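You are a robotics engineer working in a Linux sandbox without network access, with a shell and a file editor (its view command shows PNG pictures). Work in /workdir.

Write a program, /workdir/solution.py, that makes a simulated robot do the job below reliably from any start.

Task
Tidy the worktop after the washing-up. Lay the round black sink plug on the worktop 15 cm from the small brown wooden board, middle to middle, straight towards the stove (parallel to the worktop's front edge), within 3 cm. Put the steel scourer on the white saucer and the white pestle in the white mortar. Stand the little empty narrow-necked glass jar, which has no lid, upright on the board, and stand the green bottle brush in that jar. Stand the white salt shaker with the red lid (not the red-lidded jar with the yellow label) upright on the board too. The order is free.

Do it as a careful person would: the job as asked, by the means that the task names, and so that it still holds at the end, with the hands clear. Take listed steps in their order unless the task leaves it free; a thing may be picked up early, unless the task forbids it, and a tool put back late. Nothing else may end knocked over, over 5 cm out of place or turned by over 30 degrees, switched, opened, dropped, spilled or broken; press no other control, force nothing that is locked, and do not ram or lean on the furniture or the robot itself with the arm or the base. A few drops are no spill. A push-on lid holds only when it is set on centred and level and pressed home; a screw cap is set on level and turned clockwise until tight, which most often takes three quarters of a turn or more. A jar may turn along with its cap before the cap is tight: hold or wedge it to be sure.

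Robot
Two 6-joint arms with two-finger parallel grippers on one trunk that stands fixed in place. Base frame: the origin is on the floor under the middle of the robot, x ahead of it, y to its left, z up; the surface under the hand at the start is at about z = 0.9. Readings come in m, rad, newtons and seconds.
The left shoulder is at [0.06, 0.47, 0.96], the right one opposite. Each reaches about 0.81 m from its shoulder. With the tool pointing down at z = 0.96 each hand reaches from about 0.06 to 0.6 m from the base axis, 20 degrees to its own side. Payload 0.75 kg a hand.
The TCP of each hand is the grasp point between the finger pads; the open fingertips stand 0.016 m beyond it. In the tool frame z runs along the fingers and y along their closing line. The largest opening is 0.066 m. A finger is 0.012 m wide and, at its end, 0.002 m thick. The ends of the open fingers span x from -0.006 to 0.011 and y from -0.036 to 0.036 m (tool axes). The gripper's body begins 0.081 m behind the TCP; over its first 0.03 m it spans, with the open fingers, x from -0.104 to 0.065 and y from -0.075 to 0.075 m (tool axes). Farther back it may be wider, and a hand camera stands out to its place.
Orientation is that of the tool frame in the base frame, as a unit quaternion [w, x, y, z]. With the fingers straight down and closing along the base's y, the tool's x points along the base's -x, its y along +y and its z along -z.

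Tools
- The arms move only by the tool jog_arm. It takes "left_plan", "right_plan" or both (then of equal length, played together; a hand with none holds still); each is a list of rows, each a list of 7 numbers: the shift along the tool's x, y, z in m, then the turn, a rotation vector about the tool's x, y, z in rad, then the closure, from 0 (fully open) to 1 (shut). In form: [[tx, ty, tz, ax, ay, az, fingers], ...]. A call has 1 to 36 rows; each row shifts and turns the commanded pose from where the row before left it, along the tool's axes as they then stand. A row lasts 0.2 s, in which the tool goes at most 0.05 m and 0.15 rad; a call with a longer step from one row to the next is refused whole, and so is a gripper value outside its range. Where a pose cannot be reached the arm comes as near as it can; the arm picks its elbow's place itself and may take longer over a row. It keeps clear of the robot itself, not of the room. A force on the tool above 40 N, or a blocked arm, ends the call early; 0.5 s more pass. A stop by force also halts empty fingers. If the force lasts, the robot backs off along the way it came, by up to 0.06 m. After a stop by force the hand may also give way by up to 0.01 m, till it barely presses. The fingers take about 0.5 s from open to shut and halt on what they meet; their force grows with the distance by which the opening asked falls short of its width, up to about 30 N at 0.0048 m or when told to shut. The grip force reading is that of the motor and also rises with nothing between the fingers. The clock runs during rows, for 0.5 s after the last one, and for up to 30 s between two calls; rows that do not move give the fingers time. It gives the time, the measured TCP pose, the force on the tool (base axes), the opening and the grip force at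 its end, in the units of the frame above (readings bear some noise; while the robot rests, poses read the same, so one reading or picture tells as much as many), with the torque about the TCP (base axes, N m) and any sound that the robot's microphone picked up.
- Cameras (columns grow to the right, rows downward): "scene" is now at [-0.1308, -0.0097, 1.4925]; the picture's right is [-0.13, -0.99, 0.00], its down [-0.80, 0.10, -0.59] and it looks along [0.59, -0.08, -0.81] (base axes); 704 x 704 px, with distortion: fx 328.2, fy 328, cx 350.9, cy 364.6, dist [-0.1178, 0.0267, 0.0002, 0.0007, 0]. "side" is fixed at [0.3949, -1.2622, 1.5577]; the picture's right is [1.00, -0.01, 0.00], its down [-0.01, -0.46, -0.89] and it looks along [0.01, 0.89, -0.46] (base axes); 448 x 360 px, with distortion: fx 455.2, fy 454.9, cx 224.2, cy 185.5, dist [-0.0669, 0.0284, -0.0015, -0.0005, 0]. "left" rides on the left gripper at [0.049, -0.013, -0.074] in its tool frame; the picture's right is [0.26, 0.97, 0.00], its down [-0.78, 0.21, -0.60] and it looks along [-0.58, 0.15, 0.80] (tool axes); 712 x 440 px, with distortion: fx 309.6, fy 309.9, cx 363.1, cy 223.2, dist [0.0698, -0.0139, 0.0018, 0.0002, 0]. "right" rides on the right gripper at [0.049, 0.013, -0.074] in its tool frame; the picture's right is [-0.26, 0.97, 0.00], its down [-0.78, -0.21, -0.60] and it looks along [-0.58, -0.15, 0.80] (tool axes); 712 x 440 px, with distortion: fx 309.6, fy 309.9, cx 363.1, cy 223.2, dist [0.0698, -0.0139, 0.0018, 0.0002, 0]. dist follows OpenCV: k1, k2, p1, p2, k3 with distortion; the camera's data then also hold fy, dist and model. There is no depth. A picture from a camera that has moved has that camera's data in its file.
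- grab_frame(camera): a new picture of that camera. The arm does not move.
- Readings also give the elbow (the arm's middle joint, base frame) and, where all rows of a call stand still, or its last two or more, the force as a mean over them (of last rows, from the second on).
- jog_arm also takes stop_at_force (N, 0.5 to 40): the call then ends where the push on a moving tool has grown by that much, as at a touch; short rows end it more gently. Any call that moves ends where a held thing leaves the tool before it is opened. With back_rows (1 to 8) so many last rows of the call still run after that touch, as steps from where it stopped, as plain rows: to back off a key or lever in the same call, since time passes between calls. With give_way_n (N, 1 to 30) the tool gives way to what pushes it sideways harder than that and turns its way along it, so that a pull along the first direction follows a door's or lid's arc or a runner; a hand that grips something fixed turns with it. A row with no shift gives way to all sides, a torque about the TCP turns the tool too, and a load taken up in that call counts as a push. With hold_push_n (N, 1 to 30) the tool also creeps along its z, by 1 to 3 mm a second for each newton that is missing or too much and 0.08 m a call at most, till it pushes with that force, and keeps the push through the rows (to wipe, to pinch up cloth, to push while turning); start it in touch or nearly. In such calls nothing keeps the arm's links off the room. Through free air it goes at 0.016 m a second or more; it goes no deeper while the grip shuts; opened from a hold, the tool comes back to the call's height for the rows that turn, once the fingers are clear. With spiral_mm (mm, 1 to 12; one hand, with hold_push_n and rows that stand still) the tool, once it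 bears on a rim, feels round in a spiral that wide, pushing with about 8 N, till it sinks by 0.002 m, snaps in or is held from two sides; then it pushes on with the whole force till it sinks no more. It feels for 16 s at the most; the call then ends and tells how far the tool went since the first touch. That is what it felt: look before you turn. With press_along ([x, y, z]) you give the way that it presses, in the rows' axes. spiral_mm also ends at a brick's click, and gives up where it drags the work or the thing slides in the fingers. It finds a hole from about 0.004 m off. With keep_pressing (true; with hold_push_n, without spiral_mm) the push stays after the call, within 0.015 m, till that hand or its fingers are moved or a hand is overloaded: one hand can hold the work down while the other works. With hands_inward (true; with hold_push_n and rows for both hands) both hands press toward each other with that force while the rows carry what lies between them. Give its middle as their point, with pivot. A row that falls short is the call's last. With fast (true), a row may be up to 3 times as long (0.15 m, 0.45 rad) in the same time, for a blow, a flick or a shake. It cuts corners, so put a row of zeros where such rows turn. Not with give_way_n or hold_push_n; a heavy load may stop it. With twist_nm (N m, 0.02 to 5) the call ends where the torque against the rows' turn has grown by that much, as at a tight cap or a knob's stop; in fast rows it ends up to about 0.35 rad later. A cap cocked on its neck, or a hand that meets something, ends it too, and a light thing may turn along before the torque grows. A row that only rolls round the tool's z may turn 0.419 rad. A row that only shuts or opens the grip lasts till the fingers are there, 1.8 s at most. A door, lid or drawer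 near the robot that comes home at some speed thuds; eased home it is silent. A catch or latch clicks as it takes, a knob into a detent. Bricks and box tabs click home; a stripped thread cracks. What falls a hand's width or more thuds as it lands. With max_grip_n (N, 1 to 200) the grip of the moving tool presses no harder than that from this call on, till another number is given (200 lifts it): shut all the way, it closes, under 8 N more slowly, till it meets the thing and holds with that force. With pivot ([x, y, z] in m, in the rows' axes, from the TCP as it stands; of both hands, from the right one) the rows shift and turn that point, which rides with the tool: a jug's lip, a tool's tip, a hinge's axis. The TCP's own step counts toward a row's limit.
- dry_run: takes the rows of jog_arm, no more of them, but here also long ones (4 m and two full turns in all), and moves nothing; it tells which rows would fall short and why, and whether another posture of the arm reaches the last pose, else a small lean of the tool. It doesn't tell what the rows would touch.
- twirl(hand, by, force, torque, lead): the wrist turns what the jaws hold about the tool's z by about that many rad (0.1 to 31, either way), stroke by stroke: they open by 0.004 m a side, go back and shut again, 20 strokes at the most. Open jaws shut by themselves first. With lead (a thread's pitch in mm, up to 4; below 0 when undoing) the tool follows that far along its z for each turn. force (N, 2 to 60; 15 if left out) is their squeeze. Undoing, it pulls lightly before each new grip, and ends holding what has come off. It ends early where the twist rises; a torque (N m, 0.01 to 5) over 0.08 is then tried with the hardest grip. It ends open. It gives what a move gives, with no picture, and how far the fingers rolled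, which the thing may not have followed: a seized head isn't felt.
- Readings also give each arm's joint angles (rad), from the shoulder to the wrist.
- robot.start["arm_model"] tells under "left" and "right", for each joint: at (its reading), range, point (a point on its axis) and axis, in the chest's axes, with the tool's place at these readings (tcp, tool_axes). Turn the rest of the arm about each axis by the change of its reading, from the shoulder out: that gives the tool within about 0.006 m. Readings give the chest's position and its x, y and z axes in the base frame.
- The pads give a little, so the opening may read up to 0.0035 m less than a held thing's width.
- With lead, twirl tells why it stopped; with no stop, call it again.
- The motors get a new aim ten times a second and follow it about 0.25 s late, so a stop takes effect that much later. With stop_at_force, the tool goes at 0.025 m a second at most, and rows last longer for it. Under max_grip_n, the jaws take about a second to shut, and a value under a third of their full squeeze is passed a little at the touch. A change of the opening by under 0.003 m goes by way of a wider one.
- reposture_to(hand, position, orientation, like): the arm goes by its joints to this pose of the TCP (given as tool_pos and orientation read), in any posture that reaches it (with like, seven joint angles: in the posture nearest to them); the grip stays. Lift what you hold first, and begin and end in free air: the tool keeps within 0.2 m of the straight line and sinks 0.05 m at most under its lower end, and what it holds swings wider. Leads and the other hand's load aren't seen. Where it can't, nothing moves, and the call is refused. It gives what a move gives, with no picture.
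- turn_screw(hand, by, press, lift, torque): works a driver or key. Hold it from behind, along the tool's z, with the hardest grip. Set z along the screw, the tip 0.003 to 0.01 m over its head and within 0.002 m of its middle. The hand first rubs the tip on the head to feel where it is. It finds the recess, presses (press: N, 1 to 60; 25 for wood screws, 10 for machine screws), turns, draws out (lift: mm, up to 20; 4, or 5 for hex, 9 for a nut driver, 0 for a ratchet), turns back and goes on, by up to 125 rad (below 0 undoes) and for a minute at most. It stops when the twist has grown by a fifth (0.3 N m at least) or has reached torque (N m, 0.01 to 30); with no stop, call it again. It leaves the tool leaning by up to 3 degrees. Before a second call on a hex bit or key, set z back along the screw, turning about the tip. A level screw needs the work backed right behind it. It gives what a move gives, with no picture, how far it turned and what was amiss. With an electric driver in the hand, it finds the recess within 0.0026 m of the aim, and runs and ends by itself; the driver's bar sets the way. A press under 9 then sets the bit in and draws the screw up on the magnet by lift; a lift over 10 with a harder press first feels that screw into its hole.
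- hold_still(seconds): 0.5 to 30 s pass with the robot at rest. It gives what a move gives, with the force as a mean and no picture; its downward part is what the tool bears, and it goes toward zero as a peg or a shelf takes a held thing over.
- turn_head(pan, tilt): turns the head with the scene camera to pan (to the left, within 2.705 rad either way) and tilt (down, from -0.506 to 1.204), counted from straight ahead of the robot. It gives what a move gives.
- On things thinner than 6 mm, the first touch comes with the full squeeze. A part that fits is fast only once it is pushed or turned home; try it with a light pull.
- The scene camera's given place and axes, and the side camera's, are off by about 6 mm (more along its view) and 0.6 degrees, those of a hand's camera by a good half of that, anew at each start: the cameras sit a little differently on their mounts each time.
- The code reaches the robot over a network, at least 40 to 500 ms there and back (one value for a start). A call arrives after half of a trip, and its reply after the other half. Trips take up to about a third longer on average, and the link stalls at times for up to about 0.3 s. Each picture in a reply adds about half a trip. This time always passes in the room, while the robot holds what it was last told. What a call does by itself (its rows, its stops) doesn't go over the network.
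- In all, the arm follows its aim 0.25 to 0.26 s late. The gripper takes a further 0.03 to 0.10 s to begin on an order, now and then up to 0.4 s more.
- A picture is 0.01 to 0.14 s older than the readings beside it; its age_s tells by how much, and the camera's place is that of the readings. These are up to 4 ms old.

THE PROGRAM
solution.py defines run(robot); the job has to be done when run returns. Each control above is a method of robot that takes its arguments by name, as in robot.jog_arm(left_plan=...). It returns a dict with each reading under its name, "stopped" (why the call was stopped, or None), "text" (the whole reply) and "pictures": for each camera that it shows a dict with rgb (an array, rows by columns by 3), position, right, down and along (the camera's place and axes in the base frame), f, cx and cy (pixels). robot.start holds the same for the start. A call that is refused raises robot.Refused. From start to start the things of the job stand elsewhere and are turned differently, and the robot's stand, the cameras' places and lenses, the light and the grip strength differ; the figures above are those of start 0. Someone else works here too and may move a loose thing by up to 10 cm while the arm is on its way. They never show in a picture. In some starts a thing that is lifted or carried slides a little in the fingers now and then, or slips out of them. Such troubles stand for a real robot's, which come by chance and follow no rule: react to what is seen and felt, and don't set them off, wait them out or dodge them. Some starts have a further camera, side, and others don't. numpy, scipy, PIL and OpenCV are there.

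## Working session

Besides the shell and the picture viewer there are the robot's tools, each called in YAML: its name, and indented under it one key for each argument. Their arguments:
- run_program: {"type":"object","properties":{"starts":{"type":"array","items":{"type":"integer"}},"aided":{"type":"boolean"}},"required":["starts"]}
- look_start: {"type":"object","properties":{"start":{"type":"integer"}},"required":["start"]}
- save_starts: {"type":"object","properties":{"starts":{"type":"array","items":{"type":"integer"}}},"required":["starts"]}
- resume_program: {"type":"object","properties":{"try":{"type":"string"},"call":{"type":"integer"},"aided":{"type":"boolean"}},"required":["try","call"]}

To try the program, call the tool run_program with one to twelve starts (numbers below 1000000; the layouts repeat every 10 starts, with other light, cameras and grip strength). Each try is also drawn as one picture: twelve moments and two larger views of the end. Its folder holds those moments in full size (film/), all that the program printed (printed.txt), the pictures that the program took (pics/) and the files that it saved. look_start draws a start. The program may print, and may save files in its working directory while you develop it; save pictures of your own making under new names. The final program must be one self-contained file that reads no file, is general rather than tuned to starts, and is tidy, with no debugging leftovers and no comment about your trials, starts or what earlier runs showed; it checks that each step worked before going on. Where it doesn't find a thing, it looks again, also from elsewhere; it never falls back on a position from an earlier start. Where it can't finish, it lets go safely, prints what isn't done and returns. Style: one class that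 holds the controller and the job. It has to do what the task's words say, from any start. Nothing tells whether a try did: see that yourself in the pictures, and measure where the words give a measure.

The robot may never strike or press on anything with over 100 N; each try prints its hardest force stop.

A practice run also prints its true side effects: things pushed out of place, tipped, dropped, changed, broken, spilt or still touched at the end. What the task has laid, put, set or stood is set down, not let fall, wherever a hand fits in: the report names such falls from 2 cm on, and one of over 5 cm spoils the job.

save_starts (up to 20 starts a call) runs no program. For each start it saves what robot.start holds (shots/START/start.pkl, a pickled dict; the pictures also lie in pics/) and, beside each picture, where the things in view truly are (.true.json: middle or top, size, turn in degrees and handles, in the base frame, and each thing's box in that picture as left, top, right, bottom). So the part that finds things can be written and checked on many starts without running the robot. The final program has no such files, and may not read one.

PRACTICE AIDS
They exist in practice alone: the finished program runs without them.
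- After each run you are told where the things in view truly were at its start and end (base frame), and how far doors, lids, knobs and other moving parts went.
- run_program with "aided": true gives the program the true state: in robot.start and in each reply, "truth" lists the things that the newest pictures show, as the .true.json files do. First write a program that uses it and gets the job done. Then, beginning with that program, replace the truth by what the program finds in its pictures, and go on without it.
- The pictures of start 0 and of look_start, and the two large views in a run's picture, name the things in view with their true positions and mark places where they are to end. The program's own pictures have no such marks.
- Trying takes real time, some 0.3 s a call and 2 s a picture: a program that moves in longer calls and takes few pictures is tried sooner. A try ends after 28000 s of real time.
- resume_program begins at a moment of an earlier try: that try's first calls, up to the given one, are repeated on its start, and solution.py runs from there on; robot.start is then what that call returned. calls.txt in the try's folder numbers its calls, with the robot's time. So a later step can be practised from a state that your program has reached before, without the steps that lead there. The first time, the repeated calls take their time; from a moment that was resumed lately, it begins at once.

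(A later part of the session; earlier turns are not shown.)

```bash
cd /workdir && cat src/a_head.py src/b_motion.py
```

```text
"""Tidies the worktop after the washing-up with a two-armed robot."""
from collections import Counter
from contextlib import contextmanager, suppress
from types import SimpleNamespace as Record

import cv2
import numpy as np
from scipy.spatial.transform import Rotation


class Tidier:
    """The controller and the job. Lengths are in m, angles in rad, places in the base frame.

    A thing is known by its foot (the middle of its underside) and its axis (from foot to top).
    A pose is a position and a 3 x 3 matrix whose columns are the tool's axes.
    """

    UP = np.array([0.0, 0.0, 1.0])
    WORKTOP = 0.9
    BOARD = np.array([0.17, 0.12, 0.012])
    PLUG_DISTANCE = 0.15
    ORDER = ("scourer", "plug", "pestle", "shaker", "jar", "brush")
    HOSTS = {"scourer": "saucer", "pestle": "mortar", "brush": "jar"}
    PARTNERS = {"jar": "shaker", "shaker": "jar"}
    FLOORS = {"saucer": 0.008, "mortar": 0.012, "jar": 0.005}
    BASES, IN_VESSELS = ("board", "saucer", "mortar"), ("pestle", "brush")
    FAINT = ("shaker", "scourer", "jar", "pestle")
    SWINGS = np.arange(-0.8, 0.81, 0.2)
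    STANDOFF, LIFT, RETREAT = 0.1, 0.025, 0.075
    MOST_FAILURES, MOST_ROUNDS = 7, 50

    # The things in the order of searching: the least score of a true match, and the step of the search.
    SOUGHT = {"board": (0.45, 0.014), "kettle": (0.33, 0.012), "plug": (0.4, 0.006), "shaker": (0.25, 0.006),
              "spice jar": (0.3, 0.006), "saucer": (0.35, 0.008), "mortar": (0.3, 0.008), "brush": (0.3, 0.012),
              "scourer": (0.3, 0.006), "jar": (0.22, 0.005), "pestle": (0.29, 0.005)}

    # Outlines of the round things, as (radius, height) from the foot upwards.
    PROFILES = {
        "plug": [(0.022, 0), (0.025, 0.009), (0.0055, 0.0095), (0.0055, 0.024)],
        "scourer": [(0.012, 0.001), (0.025, 0.006), (0.031, 0.015), (0.025, 0.025), (0.012, 0.031)],
        "pestle": [(0.008, 0), (0.014, 0.005), (0.016, 0.015), (0.012, 0.04), (0.0095, 0.1),
                   (0.011, 0.118), (0.005, 0.125)],
        "jar": [(0.0215, 0), (0.0215, 0.052), (0.013, 0.072), (0.013, 0.092)],
        "shaker": [(0.024, 0.002), (0.024, 0.08), (0.021, 0.092), (0.023, 0.093), (0.023, 0.115)],
        "brush": [(0.0045, 0), (0.0045, 0.16), (0.008, 0.162), (0.008, 0.19)],
        "saucer": [(0.04, 0), (0.075, 0.02)],
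        "mortar": [(0.035, 0), (0.056, 0.028), (0.06, 0.067)],
        "spice jar": [(0.025, 0.002), (0.025, 0.08), (0.021, 0.098), (0.024, 0.099), (0.024, 0.12)],
        "kettle": [(0.078, 0.022), (0.06, 0.235)],
    }

    INNER_RINGS = {"mortar": [(0.053, 0.067)], "saucer": [(0.046, 0.013)], "jar": [(0.0105, 0.092)]}
    CREASES = {"mortar": 0.7, "saucer": 1.0, "jar": 0.5, "shaker": 0.3, "spice jar": 0.3}
    TALL = ("pestle", "jar", "shaker", "brush")

    # Colours of the things: the colour, the factor left when it is missing, the angles round the axis
    # (from the camera's side) at which it is tested, and (radius, height) where it is and is not.
    FRONT, ROUND = (-0.6, 0, 0.6), (0, 1.05, 2.1, 3.15, 4.2, 5.25)
    COLOURS = {
        "plug": [("dark", 0, ROUND, [(0.01, 0.009), (0.019, 0.009)], [(0.04, 0.008)])],
        "scourer": [("speckled", 0, ROUND, [(0.008, 0.025), (0.02, 0.02)], [(0.048, 0.012)])],
        "pestle": [("white", 0, FRONT, [(0.014, 0.025), (0.011, 0.055), (0.01, 0.08), (0.01, 0.11)], [])],
        "jar": [("white", 0, FRONT, [(0.0215, 0.015), (0.0215, 0.045), (0.013, 0.08)], []),
                ("glass", 0.4, FRONT, [(0.0215, 0.01), (0.0215, 0.025), (0.0215, 0.04), (0.019, 0.056)],
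                 [(0.032, 0.005), (0.032, 0.02), (0.032, 0.035)])],
        "shaker": [("red", 0, FRONT, [(0.023, 0.099), (0.023, 0.109), (0, 0.11), (-0.012, 0.11)], []),
                   ("white", 0.1, FRONT, [(0.024, 0.028), (0.024, 0.042), (0.024, 0.056), (0.024, 0.074)], [])],
        "spice jar": [("red", 0.2, FRONT, [(0.024, 0.104), (0.024, 0.114)], []),
                      ("yellow", 0, FRONT, [(0.025, 0.025), (0.025, 0.04), (0.025, 0.055)], [])],
        "brush": [("green", 0, (0,), [(0.002, z) for z in np.linspace(0.004, 0.155, 14)],
                   [(0.001, -0.008), (0.001, 0.172), (0.001, 0.182), (0.014, 0.04), (0.014, 0.12)])],
        "saucer": [("white", 0, ROUND, [(0.03, 0.008), (0.06, 0.016)], [])],
        "mortar": [("white", 0, ROUND, [(0.048, 0.06), (0.057, 0.067)], [])],
        "kettle": [("white", 0, FRONT, [(0.073, 0.06), (0.068, 0.13), (0.062, 0.2)], [])],
        "board": [("brown", 0, (0.6, 2.54, 3.74, 5.68), [(r, 0.012) for r in (0.03, 0.06, 0.09)], [(0.135, 0.006)]),
                  ("brown", 0.2, (-0.3, 0, 0.3, 2.84, 3.14, 3.44), [(0.04, 0.012), (0.07, 0.012)], [(0.106, 0.006)])],
    }

    # How a thing is gripped: the height of the grip above its foot, how far beyond the TCP that point lies,
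    # its width there, the opening on the way in, the least, best and largest tilt, and the score of a sure match.
    GRIPS = {
        "plug": Record(height=0.0205, depth=0.008, width=0.011, opening=0.03, tilts=(0.0, 0.3, 0.7), sure=0.5),
        "scourer": Record(height=0.015, depth=0.005, width=0.054, opening=0.066, tilts=(0.0, 0.3, 0.7), sure=0.6),
        "pestle": Record(height=0.098, depth=-0.004, width=0.019, opening=0.066, tilts=(0.5, 0.8, 1.3), sure=0.45),
        "jar": Record(height=0.045, depth=-0.004, width=0.043, opening=0.066, tilts=(0.5, 0.75, 1.1), sure=0.33),
        "shaker": Record(height=0.064, depth=-0.004, width=0.048, opening=0.066, tilts=(0.6, 0.85, 1.3), sure=0.39),
        "brush": Record(height=0.125, depth=0.011, width=0.009, opening=0.04, tilts=(1.55, 1.65, 1.85), sure=0.3),
    }

    # The arms: links, the upper arm's built-in bend, the shoulder's sag on the move, joint ranges with a margin.
    SHOULDERS = {"left": np.array([0.06, 0.47, 0.96]), "right": np.array([0.06, -0.47, 0.96])}
    UPPER_ARM, FOREARM, HAND, BEND, SAG = 0.3059, 0.3, 0.1997, 0.196, 0.042
    LOWEST = np.array([-2.5, -1.7, 0.53, -1.35, -1.7, -2.85])
    HIGHEST = np.array([2.5, 1.15, 2.95, 1.35, 2.12, 2.85])
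    FULL_OPENING = 0.066

    # Balls (x, y, z, radius) in the tool frame that cover the gripper, and one finger from its pad.
    BODY_BALLS = np.array(
        [(x, y, -0.087, 0.015) for x in (-0.02, 0.02) for y in (-0.062, -0.03, 0, 0.03, 0.062)]
        + [(0.053, -0.008, -0.078, 0.014), (0.053, 0.008, -0.078, 0.014), (-0.055, 0, -0.115, 0.024),
           (-0.083, 0, -0.11, 0.027), (0, 0, -0.115, 0.03), (0, 0, -0.15, 0.033), (0, 0, -0.195, 0.033)])
    FINGER_BALLS = np.array(
        [(0.002, 0.001, 0.011, 0.005), (0.002, 0.004, -0.004, 0.008), (-0.008, 0.008, -0.024, 0.01),
         (0.008, 0.008, -0.024, 0.01), (-0.016, 0.014, -0.046, 0.014), (0.014, 0.014, -0.046, 0.014),
         (0, 0.016, -0.066, 0.018)])

    FINGER_CORNERS = np.array(
        [(x, y, 0.0153) for x in (-0.0015, 0.009) for y in (-0.0005, 0.002)]
        + [(x, y, -0.046) for x in (-0.026, 0.026) for y in (0.002, 0.024)] + [(0.028, y, -0.062) for y in (0, 0.029)])
    FINGERTIP_EDGES = np.array([[(-0.0088, 0.0018, -0.0069), (-0.001, -0.0004, 0.0151)],
                                [(-0.001, -0.0004, 0.0151), (0.0086, -0.0004, 0.0151)],
                                [(0.0086, 0.0018, 0.0151), (0.0142, 0.0074, -0.0069)]])

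    class Setback(Exception):
        """A step did not work out; the job looks again and plans anew."""

    def __init__(self, robot):
        self.robot = robot
        self.reading = robot.start
        self.random = np.random.default_rng(0)
        self.things = {}
        self.along_edge = np.array([0.0, -1.0, 0.0])
        self.front = None
        self.scene_offset = np.zeros(3)
        self.scene = None
        self.background = None
        self.backdrops = {}
        self.busy_with = "view"
        self.headroom = 0.0
        self.prepared = False
        self.failures = Counter()
        self.doubts = []
        self.disturbed = set()
        self.hands = {}
        for side in self.SHOULDERS:
            self.hands[side] = Record(side=side, shoulder=self.SHOULDERS[side], wrist_errors=np.zeros(3),
                                      mount=np.zeros(3), offset=np.zeros(3), closure=0.0, load=None, way_out=None)
            self.hands[side].aim = self.read_pose(self.hands[side])

    # ------------------------------------------------------------------ geometry

    @staticmethod
    def turn(axis, angle):
        """Matrices that turn by the angle (or angles) about the axis."""
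        vectors = np.multiply.outer(angle, np.asarray(axis, float))
        return Rotation.from_rotvec(vectors.reshape(-1, 3)).as_matrix().reshape(vectors.shape + (3,))

    @staticmethod
    def unit(vector):
        return vector / (np.linalg.norm(vector, axis=-1, keepdims=True) + 1e-12)

    def whim(self, count, repeats):
        """Random costs that make a step which is being repeated choose differently."""
        return self.random.random(count) * 0.4 * min(repeats, 3)

    def leeway(self):
        """How much closer to things a step may come after it has failed."""
        return 0.0015 * min(self.failures[self.busy_with], 4)

    def axes(self, heading, tilt, roll=0.0):
        """The tool's axes when it leans from straight down by tilt, towards heading."""
        return self.turn(self.UP, heading) @ self.turn((0, 1, 0), np.pi - tilt) @ self.turn(self.UP, roll)

    @staticmethod
    def bearing(hand, point):
        return np.arctan2(point[..., 1] - hand.shoulder[1], point[..., 0] - hand.shoulder[0])

    def joints(self, hand, position, axes):
        """Joint angles, wrist and elbow for poses; poses out of reach get a straight elbow."""
        wrist = position - self.HAND * axes[..., 2]
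        reach = wrist - hand.shoulder
        pan = self.bearing(hand, wrist)
        a, b = self.UPPER_ARM, self.FOREARM
        bend = np.arccos(np.clip(((reach ** 2).sum(-1) - a * a - b * b) / (2 * a * b), -1, 1))
        lean = (np.arctan2(np.hypot(reach[..., 0], reach[..., 1]), reach[..., 2])
                - np.arctan2(b * np.sin(bend), a + b * np.cos(bend)))
        outward = np.stack([np.cos(pan), np.sin(pan), 0 * pan], -1)
        elbow = hand.shoulder + a * (np.sin(lean)[..., None] * outward + np.cos(lean)[..., None] * self.UP)
        rest = np.swapaxes(self.turn(self.UP, pan) @ self.turn((0, 1, 0), lean + bend), -1, -2) @ axes
        ahead, aside = rest[..., 0, 2], rest[..., 1, 2]
        twist = np.arctan(aside * ahead / (ahead ** 2 + 1e-6))
        pitch = np.arctan2(ahead * np.cos(twist) + aside * np.sin(twist), rest[..., 2, 2])
        across = -np.sin(twist)[..., None] * rest[..., 0, :] + np.cos(twist)[..., None] * rest[..., 1, :]
        roll = np.arctan2(across[..., 0], across[..., 1])
        angles = np.stack([pan, lean - self.BEND, bend + self.BEND, twist, pitch, roll], -1)
        return angles, wrist, elbow

    def twist(self, hand, position, axes, changes):
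        """How the tool turns in the base frame when the wrist's three joints change a little."""
        angles, wrist, elbow = self.joints(hand, position, axes)
        hinge = np.sin(angles[..., 5:]) * axes[..., 0] + np.cos(angles[..., 5:]) * axes[..., 1]
        return Rotation.from_rotvec(changes @ np.stack([self.unit(wrist - elbow), hinge, axes[..., 2]], -2)).as_matrix()

    def cylinders(self, name, thing):
        """Cylinders (foot, axis, radius, height) that cover a thing."""
        if name == "board":
            return [(thing.foot + shift * thing.long_side, self.UP, 0.066, self.BOARD[2])
                    for shift in (-0.032, 0.032)]
        radius, height = np.max(self.PROFILES[name], axis=0)
        if name == "kettle":
            handle = thing.foot + 0.08 * self.along_edge - 0.05 * np.cross(self.UP, self.along_edge)
            return [(thing.foot, self.UP, radius, height + 0.035), (thing.foot, self.UP, 0.095, 0.028),
                    (handle, self.UP, 0.065, height)]
        if name == "jar":
            return [(thing.foot, thing.axis, radius, 0.064), (thing.foot, thing.axis, 0.014, height)]
        if name == "pestle":
            return [(thing.foot, thing.axis, radius, 0.04), (thing.foot, thing.axis, 0.012, height)]
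        if name == "brush" and thing.axis[2] > 0.7:
            return [(thing.foot + 0.1 * self.UP, self.UP, 0.028, height - 0.1)]
        if name == "plug":
            return [(thing.foot, thing.axis, radius, 0.01), (thing.foot, thing.axis, 0.006, height)]
        return [(thing.foot, thing.axis, radius, height)]

    def gap_to_things(self, centres, radii, skip=()):
        """The least gap between balls (last two dimensions) and the known things."""
        gap = np.full(centres.shape[:-2], 1.0)
        for name, thing in self.things.items():
            if name in skip:
                continue
            for foot, axis, radius, height in self.cylinders(name, thing):
                offset = centres - foot
                along = offset @ axis
                beside = np.sqrt(np.maximum(np.einsum("...i,...i", offset, offset) - along ** 2, 0)) - radius
                beyond = np.maximum(along - height, -along)
                inside = np.minimum(np.maximum(beside, beyond), 0)
                distance = np.hypot(np.maximum(beside, 0), np.maximum(beyond, 0)) + inside
                gap = np.minimum(gap, (distance - radii).min(-1))
        return gap

    def load_balls(self, load):
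        """Balls in the tool frame that cover a held thing, without reaching past its ends."""
        radius, height = np.max(self.PROFILES[load.name], axis=0)
        if height > 2 * radius:
            steps = np.linspace(radius, height - radius, min(9, int(height / radius)))
            return np.array([(*(load.foot + step * load.axis), radius) for step in steps])
        first = self.unit(np.cross(load.axis, (0.3, 1, 0.1)))
        ring = self.turn(load.axis, np.arange(6) * np.pi / 3) @ first * (radius - height / 2)
        return np.c_[load.foot + load.axis * height / 2 + ring, np.full(6, height / 2)]

    def hand_balls(self, opening):
        finger = self.FINGER_BALLS + (0, opening / 2, 0, 0)
        return np.vstack([self.BODY_BALLS, finger, finger * (1, -1, 1, 1)])

    def overreach(self, angles):
        """How far the joints are beyond their ranges."""
        return np.maximum(self.LOWEST - angles, angles - self.HIGHEST)

    def assess(self, hand, position, axes, opening, load=None, skip=(), slack=0.0):
        """For poses: the joint angles, and the least gap of arm, hand and load to anything else."""
        angles, wrist, elbow = self.joints(hand, position, axes)
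        balls = self.hand_balls(opening)
        above_worktop = np.ones(len(balls))
        above_worktop[:len(self.BODY_BALLS)] = 0
        if load is not None:
            balls = np.vstack([balls, self.load_balls(load)])
            above_worktop = np.r_[above_worktop, np.zeros(len(balls) - len(above_worktop))]
        centres = position[..., None, :] + balls[:, :3] @ np.swapaxes(axes, -1, -2)
        floor = (centres[..., 2] - balls[:, 3] - self.WORKTOP + 0.03 * above_worktop).min(-1) - self.headroom
        forearm = wrist[..., None, :] + np.linspace(0.15, 0.9, 5)[:, None] * (elbow - wrist)[..., None, :]
        centres = np.concatenate([centres, forearm], -2)
        gap = np.minimum(floor, self.gap_to_things(centres, np.r_[balls[:, 3], np.full(5, 0.045)], skip))
        return angles, np.where((self.overreach(angles) < slack).all(-1), gap, -1.0)

    # ------------------------------------------------------------------ moving

    def call(self, control, **arguments):
        try:
            reply = getattr(self.robot, control)(**arguments)
        except self.robot.Refused as refusal:
            raise self.Setback(f"{control} was refused: {refusal}") from refusal
        if "left_tool_pos" in reply:
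            self.reading = reply
        return reply

    def read_pose(self, hand):
        """The pose of the hand as its motors report it."""
        w, x, y, z = self.reading[hand.side + "_orientation"]
        return np.array(self.reading[hand.side + "_tool_pos"]), Rotation.from_quat([x, y, z, w]).as_matrix()

    def pose(self, hand):
        """The pose of the hand with its measured errors put right."""
        position, axes = self.read_pose(hand)
        return position - hand.offset, self.twist(hand, position, axes, hand.wrist_errors) @ axes

    def width(self, hand):
        return self.reading[hand.side + "_width"]

    def check_arrival(self, hand, reply):
        """Makes sure that the hand has come near its commanded pose."""
        position, axes = self.read_pose(hand)
        if reply["stopped"] or np.linalg.norm(position - hand.aim[0]) > 0.06:
            hand.aim = position, axes
            raise self.Setback(f"the {hand.side} arm did not arrive ({reply['stopped'] or 'it fell short'})")

    def play(self, hand, poses, speed):
        """Leads the commanded pose through the poses, at most speed m a row."""
        position, axes = hand.aim
        rows, aims = [], []
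        for next_position, next_axes in poses:
            shift = next_position - position
            rotation = Rotation.from_matrix(axes.T @ next_axes).as_rotvec()
            count = int(np.ceil(max(np.linalg.norm(shift) / speed, np.linalg.norm(rotation) / 0.14, 1)))
            for _ in range(count):
                rows.append([*map(float, axes.T @ shift / count), *map(float, rotation / count), hand.closure])
                position, axes = position + shift / count, axes @ Rotation.from_rotvec(rotation / count).as_matrix()
                aims.append((position, axes))
        for first in range(0, len(rows), 36):
            reply = self.call("jog_arm", **{hand.side + "_plan": rows[first:first + 36]})
            hand.aim = aims[first:first + 36][-1]
            self.check_arrival(hand, reply)

    def go(self, hand, position, axes, speed=0.012, tolerance=0.0015, tries=3):
        """Goes straight to a pose nearby, and makes up for where the soft joints come to rest."""
        for attempt in range(tries):
            now, now_axes = self.pose(hand)
            miss = position - now
            skew = Rotation.from_matrix(axes @ now_axes.T).as_rotvec()
            if attempt and np.linalg.norm(miss) < tolerance and np.linalg.norm(skew) < 0.02:
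                break
            if attempt:
                miss *= min(1.0, 0.008 / (np.linalg.norm(miss) + 1e-9))
            aim_axes = Rotation.from_rotvec(skew * (0.6 if attempt else 1)).as_matrix() @ hand.aim[1]
            if np.linalg.norm(skew) < 0.012:
                aim_axes = hand.aim[1]
            self.play(hand, [(hand.aim[0] + miss, aim_axes)], speed)

    def shift(self, hand, vector, speed=0.012):
        self.play(hand, [(hand.aim[0] + vector, hand.aim[1])], speed)

    def touch_down(self, hand, direction, least, most):
        """Advances in small steps until the tool no longer follows, then eases the push; tells if it touched.

        Friction holds a resting arm for a while, so a halt counts sooner once the tool has been seen to move
        and has gone the least way at which a touch is expected.
        """
        step, start = 0.003, self.pose(hand)[0]
        gone, halts, moving = 0.0, 0, False
        for _ in range(int(most / step) + 24):
            self.shift(hand, step * direction)
            progress = (self.pose(hand)[0] - start) @ direction - gone
            gone += progress
            halts = halts + 1 if progress < 0.45 * step else 0
            moving = moving or progress > 0.8 * step
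            push = -direction @ self.reading[hand.side + "_force"]
            if halts >= (12 if not moving else 7 if gone < least else 4) or (halts and push > 22):
                self.shift(hand, -step * min(halts, 4) * direction)
                return True
            if gone > most:
                break
        return False

    def set_fingers(self, hand, opening, rows=1):
        closures = np.linspace(hand.closure, 1 - opening / self.FULL_OPENING, rows + 1)[1:].clip(0, 1)
        hand.closure = float(closures[-1])
        self.call("jog_arm", **{hand.side + "_plan": [[0] * 6 + [float(c)] for c in closures]})

    def blend(self, hand, points, frames, share):
        """Poses along legs from way point to way point; the tool turns along with the arm."""
        own = Rotation.from_matrix((self.turn(self.UP, -self.bearing(hand, points)) @ frames).reshape(-1, 3, 3))
        index = np.arange(len(own)).reshape(points.shape[:-1])
        begin, end = index[..., :-1].ravel(), index[..., 1:].ravel()
        turns = (own[begin].inv() * own[end]).as_rotvec()[:, None] * share[:, None]
        turned = own[np.repeat(begin, len(share))] * Rotation.from_rotvec(turns.reshape(-1, 3))
        position = points[..., :-1, None, :] + share[:, None] * np.diff(points, axis=-2)[..., None, :]
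        position = position.reshape(*points.shape[:-2], -1, 3)
        axes = turned.as_matrix().reshape(position.shape + (3,))
        return position, self.turn(self.UP, self.bearing(hand, position)) @ axes

    def route(self, hand, start, goal, opening, load):
        """A short and clear way between two poses, as way points with their tool axes."""
        ends = np.array([start[0], goal[0]])
        end_axes = np.array([start[1], goal[1]])
        end_angles = self.joints(hand, ends, end_axes)[0]
        slack = np.maximum(self.overreach(end_angles).max(0) + 0.04, 0)
        end_gap = self.assess(hand, ends, end_axes, opening, load, slack=slack)[1]
        least = min(0.008, end_gap.min() - 0.003) - self.leeway()
        heading = self.bearing(hand, ends)
        outward = np.stack([np.cos(heading), np.sin(heading), 0 * heading], -1)
        own = self.turn(self.UP, -heading) @ end_axes
        unswung = self.turn(self.UP, np.arctan2(own[:, 0, 1], own[:, 1, 1])) @ own
        half_roll = end_angles[:, 5] / 2
        keep_upright = load is not None and (end_axes @ load.axis)[:, 2].min() > 0.94
        best, best_cost, count, polished = None, np.inf, 120, 0
        for attempt in range(20):
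            draw = self.random.random((count, 2, 6))
            draw[0] = (0, 0, 0.5, 0, 0, 0)
            if best is not None:
                draw = np.clip(best[2] + self.random.normal(0, 0.1, draw.shape), 0, 1)
            back, rise, aside, early, neutral, tilt = np.moveaxis(draw, -1, 0)
            via = ends + (0.3 * rise ** 1.5)[..., None] * self.UP - (0.28 * back ** 2)[..., None] * outward
            via += (0.8 * (aside - 0.5) ** 3)[..., None] * np.cross(self.UP, outward)
            via += (0.4 * early ** 2)[..., None] * (ends[::-1] - ends) * (1, 1, 0)
            in_plane = unswung if keep_upright else self.axes(0, np.clip(2.4 * tilt - 0.3, 0, 1.65), half_roll)
            via_own = np.where((neutral > 0.4)[..., None, None], in_plane, own)
            via_axes = self.turn(self.UP, self.bearing(hand, via)) @ via_own
            points = np.insert(np.tile(ends, (count, 1, 1)), [1, 1], via, axis=1)
            frames = np.insert(np.tile(end_axes, (count, 1, 1, 1)), [1, 1], via_axes, axis=1)
            position, axes = self.blend(hand, points, frames, np.linspace(0, 1, 14))
            angles, gap = self.assess(hand, position, axes, opening, load, slack=slack)
            steps = np.abs(np.diff(angles, axis=1))
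            lengths = np.linalg.norm(np.diff(position, axis=1), axis=-1)
            tight = (np.maximum(0.035 - gap[:, 1:], 0) / 0.01) ** 2
            cost = lengths.sum(1) + 0.06 * steps.sum((1, 2)) + (tight * (3 * lengths + 0.004)).sum(1)
            if load is not None:
                cost += 1.5 * (position[..., 2].max(1) - self.WORKTOP)
                cost += 8 * np.maximum(self.front + 0.06 - position[..., 0], 0).max(1)
            cost[(gap[:, 1:].min(1) < least) | (steps.max((1, 2)) > 0.45)] = np.inf
            pick = cost.argmin()
            polished += best is not None
            if cost[pick] < best_cost:
                best, best_cost = (points[pick], frames[pick], draw[pick]), cost[pick]
            if polished >= (2 if load is None else 4):
                break
        if best is None:
            raise self.Setback(f"there is no clear way for the {hand.side} arm")
        return best[:2]

    def swing(self, hand, position, axes):
        """Goes to a pose nearby joint by joint, which takes the wrist safely through its dead point."""
        x, y, z, w = Rotation.from_matrix(axes).as_quat().tolist()
        like = np.insert(self.joints(hand, position, axes)[0], 2, 0.0).tolist()
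        reply = self.call("reposture_to", hand=hand.side, position=position.tolist(), orientation=[w, x, y, z],
                          like=like)
        hand.aim = position, axes
        self.check_arrival(hand, reply)

    def travel(self, hand, position, axes):
        """Goes round everything known to a pose in free air, aiming higher by as much as the arm sags."""
        opening = self.width(hand)
        points, frames = self.route(hand, self.pose(hand), (position, axes), opening, hand.load)
        path, path_axes = self.blend(hand, points, frames, np.linspace(0, 1, 60))
        angles = self.joints(hand, path, path_axes)[0]
        speed, rate = (0.035, 0.13) if hand.load is None else (0.022, 0.1)
        turned = Rotation.from_matrix(np.swapaxes(path_axes[:-1], 1, 2) @ path_axes[1:]).magnitude()
        effort = np.maximum(np.linalg.norm(np.diff(path, axis=0), axis=1) / speed,
                            np.maximum(np.abs(np.diff(angles, axis=0)).max(1), turned) / rate)
        clock = np.r_[0, np.cumsum(effort + 1e-6)]
        ticks = np.arange(1, np.ceil(clock[-1]) + 3)
        pace = np.cumsum(np.minimum(np.minimum(ticks, ticks[::-1]) / 3, 1))
        chosen = np.searchsorted(clock, pace / pace[-1] * clock[-1]).clip(0, len(path) - 1)
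        raised = self.turn(self.UP, angles[:, 0]) @ self.turn((0, 1, 0), -self.SAG) @ self.turn(self.UP, -angles[:, 0])
        poses = list(zip(hand.shoulder + hand.offset + np.einsum("nij,nj->ni", raised, path - hand.shoulder),
                         raised @ self.twist(hand, path, path_axes, -hand.wrist_errors) @ path_axes))
        pitch = angles[chosen, 4]
        straight = np.abs(pitch) < 0.22
        straight[[0, -1]] = False
        for leg in np.split(np.arange(len(chosen)), np.nonzero(np.diff(straight))[0] + 1):
            if straight[leg[0]] and pitch[leg[0] - 1] * pitch[leg[-1] + 1] < 0:
                self.swing(hand, *poses[chosen[leg[-1] + 1]])
            else:
                self.play(hand, [poses[i] for i in chosen[leg]], 0.049)

    def park(self, hand):
        """Takes the hand up and to its own side, out of the scene camera's view, with the wrist untwisted."""
        position, axes = hand.shoulder + (0.22, 0, 0.25), self.axes(0.0, 0.25)
        if np.linalg.norm(self.pose(hand)[0] - position) > 0.04:
            self.travel(hand, position, axes)
        astray = np.linalg.norm(self.read_pose(hand)[0] - hand.aim[0]) > 0.02
        if astray or abs(self.reading[hand.side + "_joint angles"][4]) > 1.7:
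            self.swing(hand, position, axes)
```

```bash
cd /workdir && cat src/c_vision.py src/c_wfind.py
```

```text
    # ------------------------------------------------------------------ pictures

    @staticmethod
    def project(view, points):
        """Pixel columns and rows of points; those behind or far beside the camera land outside."""
        local = (points - view.position.astype(points.dtype)) @ view.axes.T.astype(points.dtype)
        depth = np.maximum(local[..., 2], 1e-4)
        x, y = local[..., 0] / depth, local[..., 1] / depth
        k1, k2, p1, p2, _ = view.dist
        square = np.minimum(x * x + y * y, 2.5)
        scale = 1 + square * (k1 + k2 * square) + 2 * p1 * y.clip(-2, 2) + 2 * p2 * x.clip(-2, 2)
        return view.fx * (x * scale + p2 * square) + view.cx, view.fy * (y * scale + p1 * square) + view.cy

    def rays(self, view, pixels):
        matrix = np.array([[view.fx, 0, view.cx], [0, view.fy, view.cy], [0, 0, 1]])
        flat = cv2.undistortPoints(np.asarray(pixels, float).reshape(-1, 1, 2), matrix, np.array(view.dist))[:, 0]
        return self.unit(np.c_[flat, np.ones(len(flat))] @ view.axes)

    def on_plane(self, view, pixels, height):
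        rays = self.rays(view, pixels)
        return view.position + rays * ((height - view.position[2]) / np.minimum(rays[:, 2], -1e-3))[:, None]

    @staticmethod
    def sample(image, columns, rows):
        return cv2.remap(image, columns.astype(np.float32), rows.astype(np.float32), cv2.INTER_LINEAR)

    def cover(self, view, points):
        """Blanks the part of the picture that the hull of the points takes up."""
        points = points[self.unit(points - view.position) @ view.axes[2] > 0.3]
        if len(points):
            pixels = np.stack(self.project(view, points), -1)
            cv2.fillConvexPoly(view.free, cv2.convexHull(np.round(pixels).astype(np.int32)), 0)

    def cover_arm(self, view, hand):
        """Blanks what an arm hides in the picture."""
        position, axes = self.pose(hand)
        _, wrist, elbow = self.joints(hand, position, axes)
        balls = self.hand_balls(self.width(hand))
        if hand.load and hand.load.name != "brush":
            balls = np.vstack([balls, self.load_balls(hand.load)])
        centres = np.vstack([position + balls[:, :3] @ axes.T, np.linspace(wrist, elbow, 12),
                             np.linspace(elbow, hand.shoulder, 12)])
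        radii = np.r_[balls[:, 3] + 0.008, np.full(24, 0.04)]
        depths = (centres - view.position) @ view.axes[2]
        ahead = depths > 0.5 * np.linalg.norm(centres - view.position, axis=1)
        for column, row, radius in zip(*self.project(view, centres[ahead]), view.fx * radii[ahead] / depths[ahead]):
            cv2.circle(view.free, (int(column), int(row)), int(radius + 1), 0, -1)

    def grab(self, camera):
        return self.call("grab_frame", camera=camera)["pictures"][camera]

    def look(self, camera):
        return self.make_view(self.grab(camera), self.hands.get(camera))

    def make_view(self, picture, hand=None):
        """A picture with its camera's corrected pose, what the robot hides in it, its edges and colours."""
        axes = Rotation.from_matrix([picture["right"], picture["down"], picture["along"]]).as_matrix()
        view = Record(position=np.array(picture["position"], float), axes=axes, fx=picture["f"],
                      fy=picture.get("fy", picture["f"]), cx=picture["cx"], cy=picture["cy"],
                      dist=[float(k) for k in picture.get("dist", [0] * 5)], rgb=picture["rgb"], background=None)
        view.free = np.ones(view.rgb.shape[:2], np.float32)
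        if hand:
            view.position, view.axes = self.in_tool(view, hand)
            for side in (-1, 1):
                corners = (self.FINGER_CORNERS + (0, self.width(hand) / 2, 0)) * (1, side, 1)
                self.cover(view, np.linspace(corners[:, None], corners[None], 8).reshape(-1, 3))
            view.free = cv2.erode(view.free, np.ones((7, 7)))
            position, axes = self.pose(hand)
            view.position, view.axes = position + axes @ view.position, view.axes @ axes.T
        else:
            view.position += self.scene_offset
        for other in self.hands.values():
            if other is not hand:
                self.cover_arm(view, other)
        view.free[:3] = view.free[-3:] = view.free[:, :3] = view.free[:, -3:] = 0
        self.add_colours(view)
        self.add_edges(view)
        return view

    def in_tool(self, view, hand):
        """A hand camera's place and axes in its tool's frame."""
        position, axes = self.read_pose(hand)
        return axes.T @ (view.position - position) + hand.mount, view.axes @ axes

    def add_colours(self, view):
        """Maps from 0 to 1 of the colours that matter, judged against the white of the worktop."""
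        smooth = cv2.GaussianBlur(view.rgb.astype(np.float32), (0, 0), 0.8) + 6
        rows, columns = np.nonzero(view.free[::8, ::8])
        spots = self.on_plane(view, np.c_[columns, rows] * 8, self.WORKTOP)
        on_top = (np.abs(spots[:, 0] - 0.48) < 0.2) & (np.abs(spots[:, 1]) < 0.42)
        colours = smooth[::8, ::8][rows, columns][on_top if on_top.sum() > 60 else slice(None)]
        low, high = np.percentile(colours.min(1), (45, 85))
        view.white = np.median(colours[(colours.min(1) >= low) & (colours.min(1) <= high)], axis=0)
        red, green, blue = np.moveaxis(np.log(smooth / view.white), -1, 0)
        light = (red + green + blue) / 3
        spread = np.maximum(np.maximum(red, green), blue) - np.minimum(np.minimum(red, green), blue)

        def ramp(value, start, end):
            return np.clip((value - start) / (end - start), 0, 1)

        white = ramp(spread, 0.3, 0.16) * ramp(light, -1.25, -0.8)
        tint = cv2.GaussianBlur(white * np.clip(green - (red + blue) / 2, -0.04, 0.04), (0, 0), 1)
        grey = np.log(view.rgb.mean(2, dtype=np.float32) + 15)
        busy = cv2.GaussianBlur(np.abs(grey - cv2.medianBlur(grey, 5)), (0, 0), 2)
        view.maps = {
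            "white": white,
            "dark": ramp(light, -0.7, -1.2) * ramp(spread, 0.8, 0.5),
            "red": ramp(red - green, 0.25, 0.6) * ramp(blue - green, -0.3, -0.1),
            "yellow": ramp(green - blue, 0.2, 0.45) * ramp(red - green, 0.35, 0.2),
            "brown": ramp(red - green, 0.08, 0.2) * ramp(red - blue, 0.1, 0.25),
            "green": ramp(green - red, 0.15, 0.4) * ramp(blue - green, 0.1, -0.02),
            "glass": np.clip(tint / 0.025, -1, 1),
            "speckled": ramp(busy, 0.015, 0.05) * ramp(spread, 0.45, 0.3)}

    @staticmethod
    def add_edges(view):
        """Edge directions (as doubled angles, the longer the clearer) at three sharpnesses."""
        image = cv2.GaussianBlur(np.log(view.rgb.astype(np.float32) + 20), (0, 0), 0.7)
        light = image.mean(2, keepdims=True)
        image = light + 0.8 * cv2.GaussianBlur(image - light, (0, 0), 0.8)
        dx, dy = cv2.Scharr(image, -1, 1, 0), cv2.Scharr(image, -1, 0, 1)
        energy = (dx * dx + dy * dy).sum(2)
        direction = np.dstack([(dy * dy - dx * dx).sum(2), -2 * (dx * dy).sum(2)])
        bright = (view.free > 0) & (view.maps["white"] > 0.9)
        noise = 4 * np.percentile(energy[bright if bright.sum() > 500 else view.free > 0], 40) + 0.05
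        soft = sum((cv2.GaussianBlur(slope, (0, 0), 2.2) ** 2).sum(2) for slope in (dx, dy))
        crisp = np.clip((np.sqrt(energy / (soft + 1e-6)) - 1.05) / 0.5, 0, 1)
        weight = (energy + noise) ** -0.5
        energy, direction, noise = energy * weight, direction * (weight * crisp)[..., None], noise ** 0.5
        view.edges = [cv2.GaussianBlur(direction, (0, 0), sharp)
                      / (cv2.GaussianBlur(energy, (0, 0), wide) + floor * noise)[..., None].astype(np.float32)
                      for sharp, wide, floor in ((0.4, 1.3, 0.6), (1.3, 2.2, 0.5), (3.5, 4.5, 0.4))]

    # ------------------------------------------------------------------ matching shapes

    def own_axes(self, view, foot, axis):
        """For round things: the directions towards and across the camera, its distance and height."""
        offset = view.position.astype(np.float32) - foot
        height = (offset * axis).sum(-1, keepdims=True)
        towards = offset - height * axis
        distance = np.linalg.norm(towards, axis=-1, keepdims=True) + 1e-6
        return np.stack([towards / distance, np.cross(axis, towards / distance), axis], 1), distance, height

    def round_outline(self, name, distance, height):
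        """Points, steps along the outline and weights for a round thing, in its own axes."""
        profile = np.array(self.PROFILES[name], np.float32)
        steps = np.diff(profile, axis=0)
        lengths = np.linalg.norm(steps, axis=1)
        normals = np.vstack([(0, -1), steps[:, ::-1] * (1, -1) / lengths[:, None], (0, 1)]).astype(np.float32)
        spacing = (2 * lengths.sum() + 8 * profile[:, 0].max()) / 70
        parts = []
        for start, step, length, (out, up) in zip(profile, steps, lengths, normals[1:]):
            number = int(np.ceil(length / spacing))
            if out > 0.2:
                radius, level = (start + step * ((np.arange(number, dtype=np.float32) + 0.5) / number)[:, None]).T
                cos = (radius - up * (height - level) / out) / distance
                for side in (-1, 1):
                    sin = side * np.sqrt(np.maximum(1 - cos ** 2, 0))
                    parts.append((radius * cos, radius * sin, level, step[0] * cos / number,
                                  step[0] * sin / number, step[1] / number, np.abs(cos) < 1))
        rings = [(*point, below, above) for point, below, above in zip(profile, normals, normals[1:])
                 if below[0] * above[1] - below[1] * above[0] > 0.15]
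        rings += [(*point, None, None) for point in self.INNER_RINGS.get(name, [])]
        for radius, level, below, above in rings:
            number = max(int(2 * np.pi * radius / spacing), 6)
            angle = (np.arange(number, dtype=np.float32) + 0.5) * (2 * np.pi / number)
            cos, sin, arc = np.cos(angle), np.sin(angle), radius * 2 * np.pi / number
            if below is None:
                weight = 0.5 * (height > level) + 0 * cos
            else:
                first, second = (n[0] * (distance * cos - radius) + n[1] * (height - level) > 0 for n in (below, above))
                weight = (first ^ second) + (first & second) * self.CREASES.get(name, 0.0) * (below @ above < 0.5)
            parts.append((radius * cos, radius * sin, level, -arc * sin, arc * cos, 0, weight))
        table = np.concatenate([np.stack(np.broadcast_arrays(*part), -1, dtype=np.float32) for part in parts], 1)
        return table[..., :3], table[..., 3:6], table[..., 6]

    def board_outline(self, camera):
        """Points, steps along the outline and weights for the board with its rounded edges, in its own axes."""
        corners = np.array([(-1, -1, 0), (1, -1, 0), (1, 1, 0), (-1, 1, 0)]) * (self.BOARD / 2 - 0.001)
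        sides = np.roll(corners, -1, 0) - corners
        points = (corners[:, None] + sides[:, None] * np.linspace(0.08, 0.92, 12)[:, None]).reshape(-1, 3)
        steps = np.repeat(sides / 12, 12, axis=0)
        facing = ((camera[:, None] - points) * np.cross(steps, self.UP)).sum(-1) > 0
        points = np.vstack([points + level * self.UP for level in (0.001, self.BOARD[2] - 0.001)])
        return np.float32(points), np.float32(np.vstack([steps, steps])), np.hstack([facing, 1 - 0.4 * facing])

    def edge_match(self, view, points, steps, weight, level):
        """How well picture edges follow outlines (one to a row), and the share of them that is in view."""
        columns, rows = self.project(view, points)
        ahead = self.project(view, points + 0.1 * steps)
        du, dv = ahead[0] - columns, ahead[1] - rows
        length = np.hypot(du, dv) + 1e-6
        edges = self.sample(view.edges[level], columns, rows)
        match = (edges[..., 0] * (du * du - dv * dv) + edges[..., 1] * 2 * du * dv) / length ** 2
        weight = weight * np.minimum(length, 2 * np.median(length[0]) + 0.1)
        seen = weight * self.sample(view.free, columns, rows)
        total = weight.sum(1) + 1e-9
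        return (match.clip(-0.3, 1.3) * seen).sum(1) / (seen.sum(1) + 0.12 * total), seen.sum(1) / total

    def blob_match(self, view, points, weight):
        """How well outlines (one to a row) enclose a speckled patch."""
        middle = points.mean(1, keepdims=True)
        total = 0.0
        for scale, share in ((0.5, 1), (0.75, 1), (0.95, 1), (1.15, -1), (1.35, -1), (1.6, -1)):
            pixels = self.project(view, middle + scale * (points - middle))
            seen = self.sample(view.free, *pixels)
            speckled = self.sample(view.maps["speckled"], *pixels) * seen + 0.3 * (1 - seen)
            total += share * (speckled * weight).sum(1) / (3 * weight.sum(1) + 1)
        return total

    def colour_match(self, view, name, foot, frames):
        """How well the colours on and round a thing agree with it, from 0 to 1."""
        agreement = 1.0
        for colour, least, spread, inside, outside in self.COLOURS[name]:
            values = []
            for spots in (inside, outside):
                radius, height = np.array(spots, np.float32).reshape(-1, 2).T
                ring = np.outer(np.cos(spread), radius), np.outer(np.sin(spread), radius)
                local = np.stack(np.broadcast_arrays(*ring, height), -1)
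                if spots is outside and name in self.TALL:
                    local = np.stack([(0 * radius, side * radius, height) for side in (-1, 1)]).swapaxes(1, 2)
                if not len(spots):
                    values.append(0.0)
                    continue
                points = foot[:, None] + np.float32(local.reshape(-1, 3)) @ frames
                pixels = self.project(view, points)
                seen = self.sample(view.free, *pixels) * (points[..., 0] > self.front + 0.006)
                unseen = 0.5 if spots is inside else 0.0
                coloured = (self.sample(view.maps[colour], *pixels) * seen).sum(1)
                values.append((coloured + 0.3 * unseen) / (seen.sum(1) + 0.3))
            agreement = agreement * (least + (1 - least) * np.clip(values[0] - values[1], 0, 1))
        return agreement

    def match(self, view, name, foot, axis, level):
        """Scores for a thing at many places. The board's axis is its long side."""
        foot, axis = np.float32(foot), np.float32(axis)
        if name == "board":
            frames = np.float32(np.stack([axis, np.cross(self.UP, axis), 0 * axis + self.UP], 1))
        else:
            frames, distance, height = self.own_axes(view, foot, axis)
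        score = self.colour_match(view, name, foot, frames)
        worth = score >= min(0.12, score.max())
        foot, frames = foot[worth], frames[worth]
        if name == "board":
            points, steps, weight = self.board_outline(np.einsum("nij,nj->ni", frames, view.position - foot))
        else:
            points, steps, weight = self.round_outline(name, distance[worth], height[worth])
        points = foot[:, None] + points @ frames
        fit, seen = self.edge_match(view, points, steps @ frames, weight, level)
        if name == "scourer":
            fit = self.blob_match(view, points, weight)
        score[worth] *= fit * np.minimum(seen / 0.25, 1)
        return np.where(worth, score, 0)

    def climb(self, score, row, spread, levels, count=160):
        """Improves a row of numbers by random trials that gather round the best; gives it with its score."""
        elite = max(count // 12, 6)
        weights = np.log(elite + 0.5) - np.log(np.arange(1, elite + 1))
        weights /= weights.sum()
        best, shape = row, np.diag(spread)
        for level in levels:
            draws = self.random.normal(size=(count, len(row)))
            trials = np.vstack([row + draws @ shape, row, best])
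            values = score(trials, level)
            order = np.argsort(-values[:count])[:elite]
            best, row = trials[values.argmax()], weights @ trials[order]
            scatter = (weights * draws[order].T) @ draws[order]
            shape = np.linalg.cholesky(0.75 * scatter + 0.16 * np.eye(len(row))).T @ shape
        return best, float(values.max())

    @staticmethod
    def peaks(values, rows, apart, count):
        """The indices of the highest values whose rows lie apart from each other."""
        order, chosen = np.argsort(-values)[:1500], []
        while len(order) and len(chosen) < count:
            chosen.append(order[0])
            order = order[np.linalg.norm(rows[order] - rows[order[0]], axis=1) > apart]
        return chosen

    # ------------------------------------------------------------------ finding things

    def height_of(self, name):
        return 0.0 if name == "board" else self.PROFILES[name][-1][1]

    def as_row(self, name, thing):
        """A thing as six numbers: its middle and its axis (the board's long side)."""
        axis = thing.long_side if name == "board" else thing.axis
        return np.r_[thing.foot + axis * self.height_of(name) / 2, axis]

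    def as_thing(self, name, row):
        axis = self.unit(row[3:])
        if name == "board":
            return Record(foot=row[:3], axis=self.UP, long_side=axis * (1 if axis[0] > 0 else -1))
        return Record(foot=row[:3] - axis * self.height_of(name) / 2, axis=axis)

    def visible(self, view, name, rows):
        """The share of the thing that the view would show, for each row."""
        radius = 0.05 if name == "board" else 0.7 * np.max(self.PROFILES[name], axis=0)[0]
        along = np.linspace(-0.45, 0.45, 6)[:, None] * self.height_of(name) * self.unit(rows[:, None, 3:])
        around = self.turn(self.UP, 2.1 * np.arange(6) + np.arange(6) // 3)[..., 0] * radius
        return self.sample(view.free, *self.project(view, rows[:, None, :3] + along + around)).mean(1)

    def pool(self, views, name, rows, scores):
        """The mean of scores over the views that show the rows; what few views show counts less."""
        if len(views) == 1:
            return scores[0]
        shares = np.clip([2 * self.visible(view, name, rows) for view in views], 0.05, 1)
        return (0.08 + (shares * scores).sum(0)) / (0.4 + shares.sum(0))

    def rate(self, views, name, rows, blur):
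        """Scores for rows, where the edges may be off by about blur m."""
        if len(rows) > 4000:
            parts = np.array_split(rows, len(rows) // 3000 + 1)
            return np.concatenate([self.rate(views, name, part, blur) for part in parts])
        axis = self.unit(rows[:, 3:])
        foot = rows[:, :3] - axis * self.height_of(name) / 2
        scores = []
        for view in views:
            level = np.digitize(blur * view.fx / np.linalg.norm(foot.mean(0) - view.position), (0.9, 2.8))
            scores.append(self.match(view, name, foot, axis, level))
            if view.background:
                scores[-1] -= self.match(view.background, name, foot, axis, level).clip(0)
        return self.pool(views, name, rows, scores)

    def without(self, view, names, margin=0.002):
        """A copy of the view in which the parts that these things take up are left out of all matches."""
        view = Record(**{**vars(view), "free": view.free.copy()})
        for name in names:
            for foot, axis, radius, height in self.cylinders(name, self.things[name]):
                ring = self.turn(axis, np.arange(16) * np.pi / 8) @ self.unit(np.cross(axis, (0.3, 1, 0.1)))
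                points = foot + (radius + margin) * ring + np.linspace(0, height, 6)[:, None, None] * axis
                self.cover(view, points.reshape(-1, 3))
        return view

    def polish(self, views, name, rows, spread, count):
        """Improves the most promising rows; gives them as things with their scores, the best first."""
        level = rows[:, 2].mean()

        def rating(trials, blur):
            off_level = ((trials[:, 2] - level) / spread[2]) ** 2 if spread[2] else 0.0
            return self.rate(views, name, trials, blur) * (1 - 0.02 * off_level)

        things = []
        for i in self.peaks(rating(rows, 0.004), rows * (1, 1, 1, 0.03, 0.03, 0.03), 0.012, count):
            row, score = self.climb(rating, rows[i], spread, (0.004, 0.002, 0.002, 0.001, 0.001, 0.0007, 0.0007), 90)
            things.append(self.as_thing(name, row))
            things[-1].score = score
        return sorted(things, key=lambda thing: -thing.score)

    def refit(self, views, name, thing, reach, depth=0.0, turning=0.0):
        """The best match of a thing within reach of its place; its height and axis may be in doubt, too."""
        spread = np.array([reach, reach, depth, turning, turning, 0])
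        draws = self.random.uniform(-1, 1, (int(100 + 6e5 * reach ** 2 + 3000 * turning), 6))
        rows = self.as_row(name, thing) + np.vstack([0 * draws[:1], draws, -draws]) * spread
        spread = np.minimum(spread, (0.003, 0.003, 1, 0.04, 0.04, 0))
        fits = self.polish(views, name, rows, spread, 1 + 3 * (reach > 0.012))
        return max(fits, key=lambda fit: fit.score * (1 - 0.1 * (np.linalg.norm(fit.foot - thing.foot) / reach) ** 2))

    def trust(self, name, thing):
        """A factor that lowers the score of a match at places where a close look did not bear it out."""
        return 0.8 ** sum(which == name and np.linalg.norm(place - thing.foot) < 0.025 for which, place in self.doubts)

    def support(self, views, name, thing):
        """How well the views bear a match out, when each may be off by a little."""
        fits = [self.refit([view], name, thing, 0.008) for view in views]
        scores = [[fit.score * max(1 - (np.linalg.norm(fit.foot - thing.foot) / 0.05) ** 2, 0)] for fit in fits]
        return self.pool(views, name, self.as_row(name, thing)[None], scores)[0] * self.trust(name, thing)

    def ground(self, spots):
        """The spots put down on the worktop, or on the board where it lies."""
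        board, spots = self.things.get("board"), spots * (1, 1, 0) + self.WORKTOP * self.UP
        if board:
            local = (spots - board.foot) @ np.array([board.long_side, np.cross(self.UP, board.long_side)]).T
            spots[..., 2] += self.BOARD[2] * (np.abs(local) < self.BOARD[:2] / 2).all(-1)
        return spots

    def search(self, views, name, lying=False):
        """The best match of a thing anywhere on the worktop between the sink and the kettle."""
        step = 0.012 if lying else self.SOUGHT[name][1]
        x, y = np.meshgrid(np.arange(0.015, 0.49, step) + self.front, np.arange(-0.62, 0.55, step))
        spots = np.c_[x.ravel(), y.ravel(), np.full(x.size, self.WORKTOP)]
        if "kettle" in self.things and name != "kettle":
            beside = spots - self.things["kettle"].foot
            spots = spots[((beside[:, 0] < -0.06) | (beside[:, 1] > 0.13)) & (beside[:, 1] < 0.9 - 0.07 * lying)]
        angles = np.arange(0, np.pi * (1 + lying), 0.13)
        axes = np.c_[np.cos(angles), np.sin(angles), 0 * angles] if lying or name == "board" else self.UP[None]
        if name != "board":
            spots = self.ground(spots) + (self.GRIPS[name].width if lying else self.height_of(name)) / 2 * self.UP
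        rows = np.c_[np.repeat(spots, len(axes), axis=0), np.tile(axes, (len(spots), 1))]
        turning = 0.04 * (len(axes) > 1)
        things = self.polish(views, name, rows, np.array([0.5 * step, 0.5 * step, 0, turning, turning, 0]), 6)
        for thing in things:
            thing.score = self.support(views, name, thing)
        return max(things, key=lambda thing: thing.score)

    def find_front_edge(self, view):
        """Measures where the white worktop meets its wooden front."""
        x, y = np.meshgrid(np.arange(0.14, 0.42, 0.001), np.arange(-0.6, 0.31, 0.015))
        pixels = self.project(view, np.stack([x, y, 0 * x + self.WORKTOP], -1))
        white = self.sample(view.maps["white"] - view.maps["brown"], *pixels)
        rise = cv2.filter2D(white, -1, np.repeat([[-0.125, 0.125]], 8, axis=1))
        edge, y = x[0, rise.argmax(1)][rise.max(1) > 0.8], y[rise.max(1) > 0.8, 0]
        if len(y) < 15:
            raise self.Setback("the worktop's front edge is not in view")
        pairs = self.random.integers(len(y), size=(200, 2))
        slopes = np.diff(edge[pairs])[:, 0] / (np.diff(y[pairs])[:, 0] + 1e-9)
        misses = np.abs(edge - edge[pairs[:, :1]] - slopes[:, None] * (y - y[pairs[:, :1]]))
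        close = misses[np.minimum(misses, 0.004).sum(1).argmin()] < 0.004
        slope, self.front = np.polyfit(y[close], edge[close], 1)
        self.along_edge = -self.unit(np.array([slope, 1.0, 0.0]))

    def fit_in_vessel(self, view, name):
        """The best match of the brush in the jar, or of the pestle that stands or leans in the mortar."""
        view = self.without(view, ["jar"] if name == "brush" else [])
        view.background = self.backdrops.get(name)
        standing = Record(foot=self.targets(name)[0][0], axis=self.UP)
        standing.score = self.refit([view], name, standing, 0.03, 0.004, 0.25 * (name == "brush")).score
        if name == "brush":
            return standing
        outward = self.turn(self.UP, self.random.uniform(0, 2 * np.pi, 3000))[..., 0]
        scatter = self.random.uniform(-0.01, 0.01, outward.shape) * (1, 1, 0)
        rows = np.c_[standing.foot + 0.042 * self.UP + 0.014 * outward + scatter, 1.6 * outward + self.UP]
        leaning = self.polish([view], name, rows, np.array([0.003, 0.003, 0.002, 0.06, 0.06, 0]), 3)[0]
        leaning.foot = standing.foot
        return max(standing, leaning, key=lambda thing: thing.score)

    def recheck(self, view, name):
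        """The match of a thing near its known place, or None if it is hidden."""
        thing = self.things[name]
        if name in self.IN_VESSELS and self.is_home(name):
            return self.fit_in_vessel(view, name)
        view = self.without(view, [other for other in self.things if other not in (name, *self.BASES)
                                   and (name in self.BASES or self.things[other].foot[0] < thing.foot[0])])
        if self.visible(view, name, self.as_row(name, thing)[None])[0] < 0.3:
            return None
        found = self.refit([view], name, thing, 0.11 if name == "board" else 0.02,
                           turning=0.03 * (name == "board" or thing.axis[2] < 0.7))
        found.score *= self.trust(name, found)
        return found

    def find_anew(self, views, name, unsure=()):
        """The best match of a thing among the other known things; the first view is the scene camera's.

        What matches just as well in a picture from when the thing was elsewhere does not count.
        """
        matches = []
        if name in self.IN_VESSELS and name in self.backdrops and self.HOSTS[name] in self.things:
            matches.append(self.fit_in_vessel(views[0], name))
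        others = [other for other in self.things if other not in (name, "board", *unsure)
                  and (other != "saucer" or name != "scourer")]
        views = [self.without(view, others, 0.002 if view is views[0] else 0.006) for view in views]
        views[0].background = self.backdrops.get(name, self.background)
        matches.append(self.search(views, name, lying=name == "brush"))
        if name in self.disturbed and name in self.TALL and name != "brush":
            matches.append(self.search(views, name, lying=True))
            matches[-1].score *= 0.85
        return max(matches, key=lambda thing: thing.score)

    def take_stock(self, views):
        """Confirms each thing that no hand holds at its known place, or else finds it anew or forgets it."""
        held = [hand.load.name for hand in self.hands.values() if hand.load]
        unsure = {}
        for name in (name for name in self.SOUGHT if name not in held):
            known = self.things.get(name)
            there = self.recheck(views[0], name) if known else Record(score=0.0)
            if known and there and there.score > max(self.SOUGHT[name][0], 0.75 * known.score):
                self.things[name] = there
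            elif there:
                unsure[name] = there.score
        for name in list(unsure):
            least, score = self.SOUGHT[name][0], unsure.pop(name)
            found = self.find_anew(views, name, unsure)
            if found.score > max(least, 1.3 * score):
                self.things[name] = found
            elif score > 0.5 * least:
                self.things[name].score = score
            else:
                self.things.pop(name, None)
```

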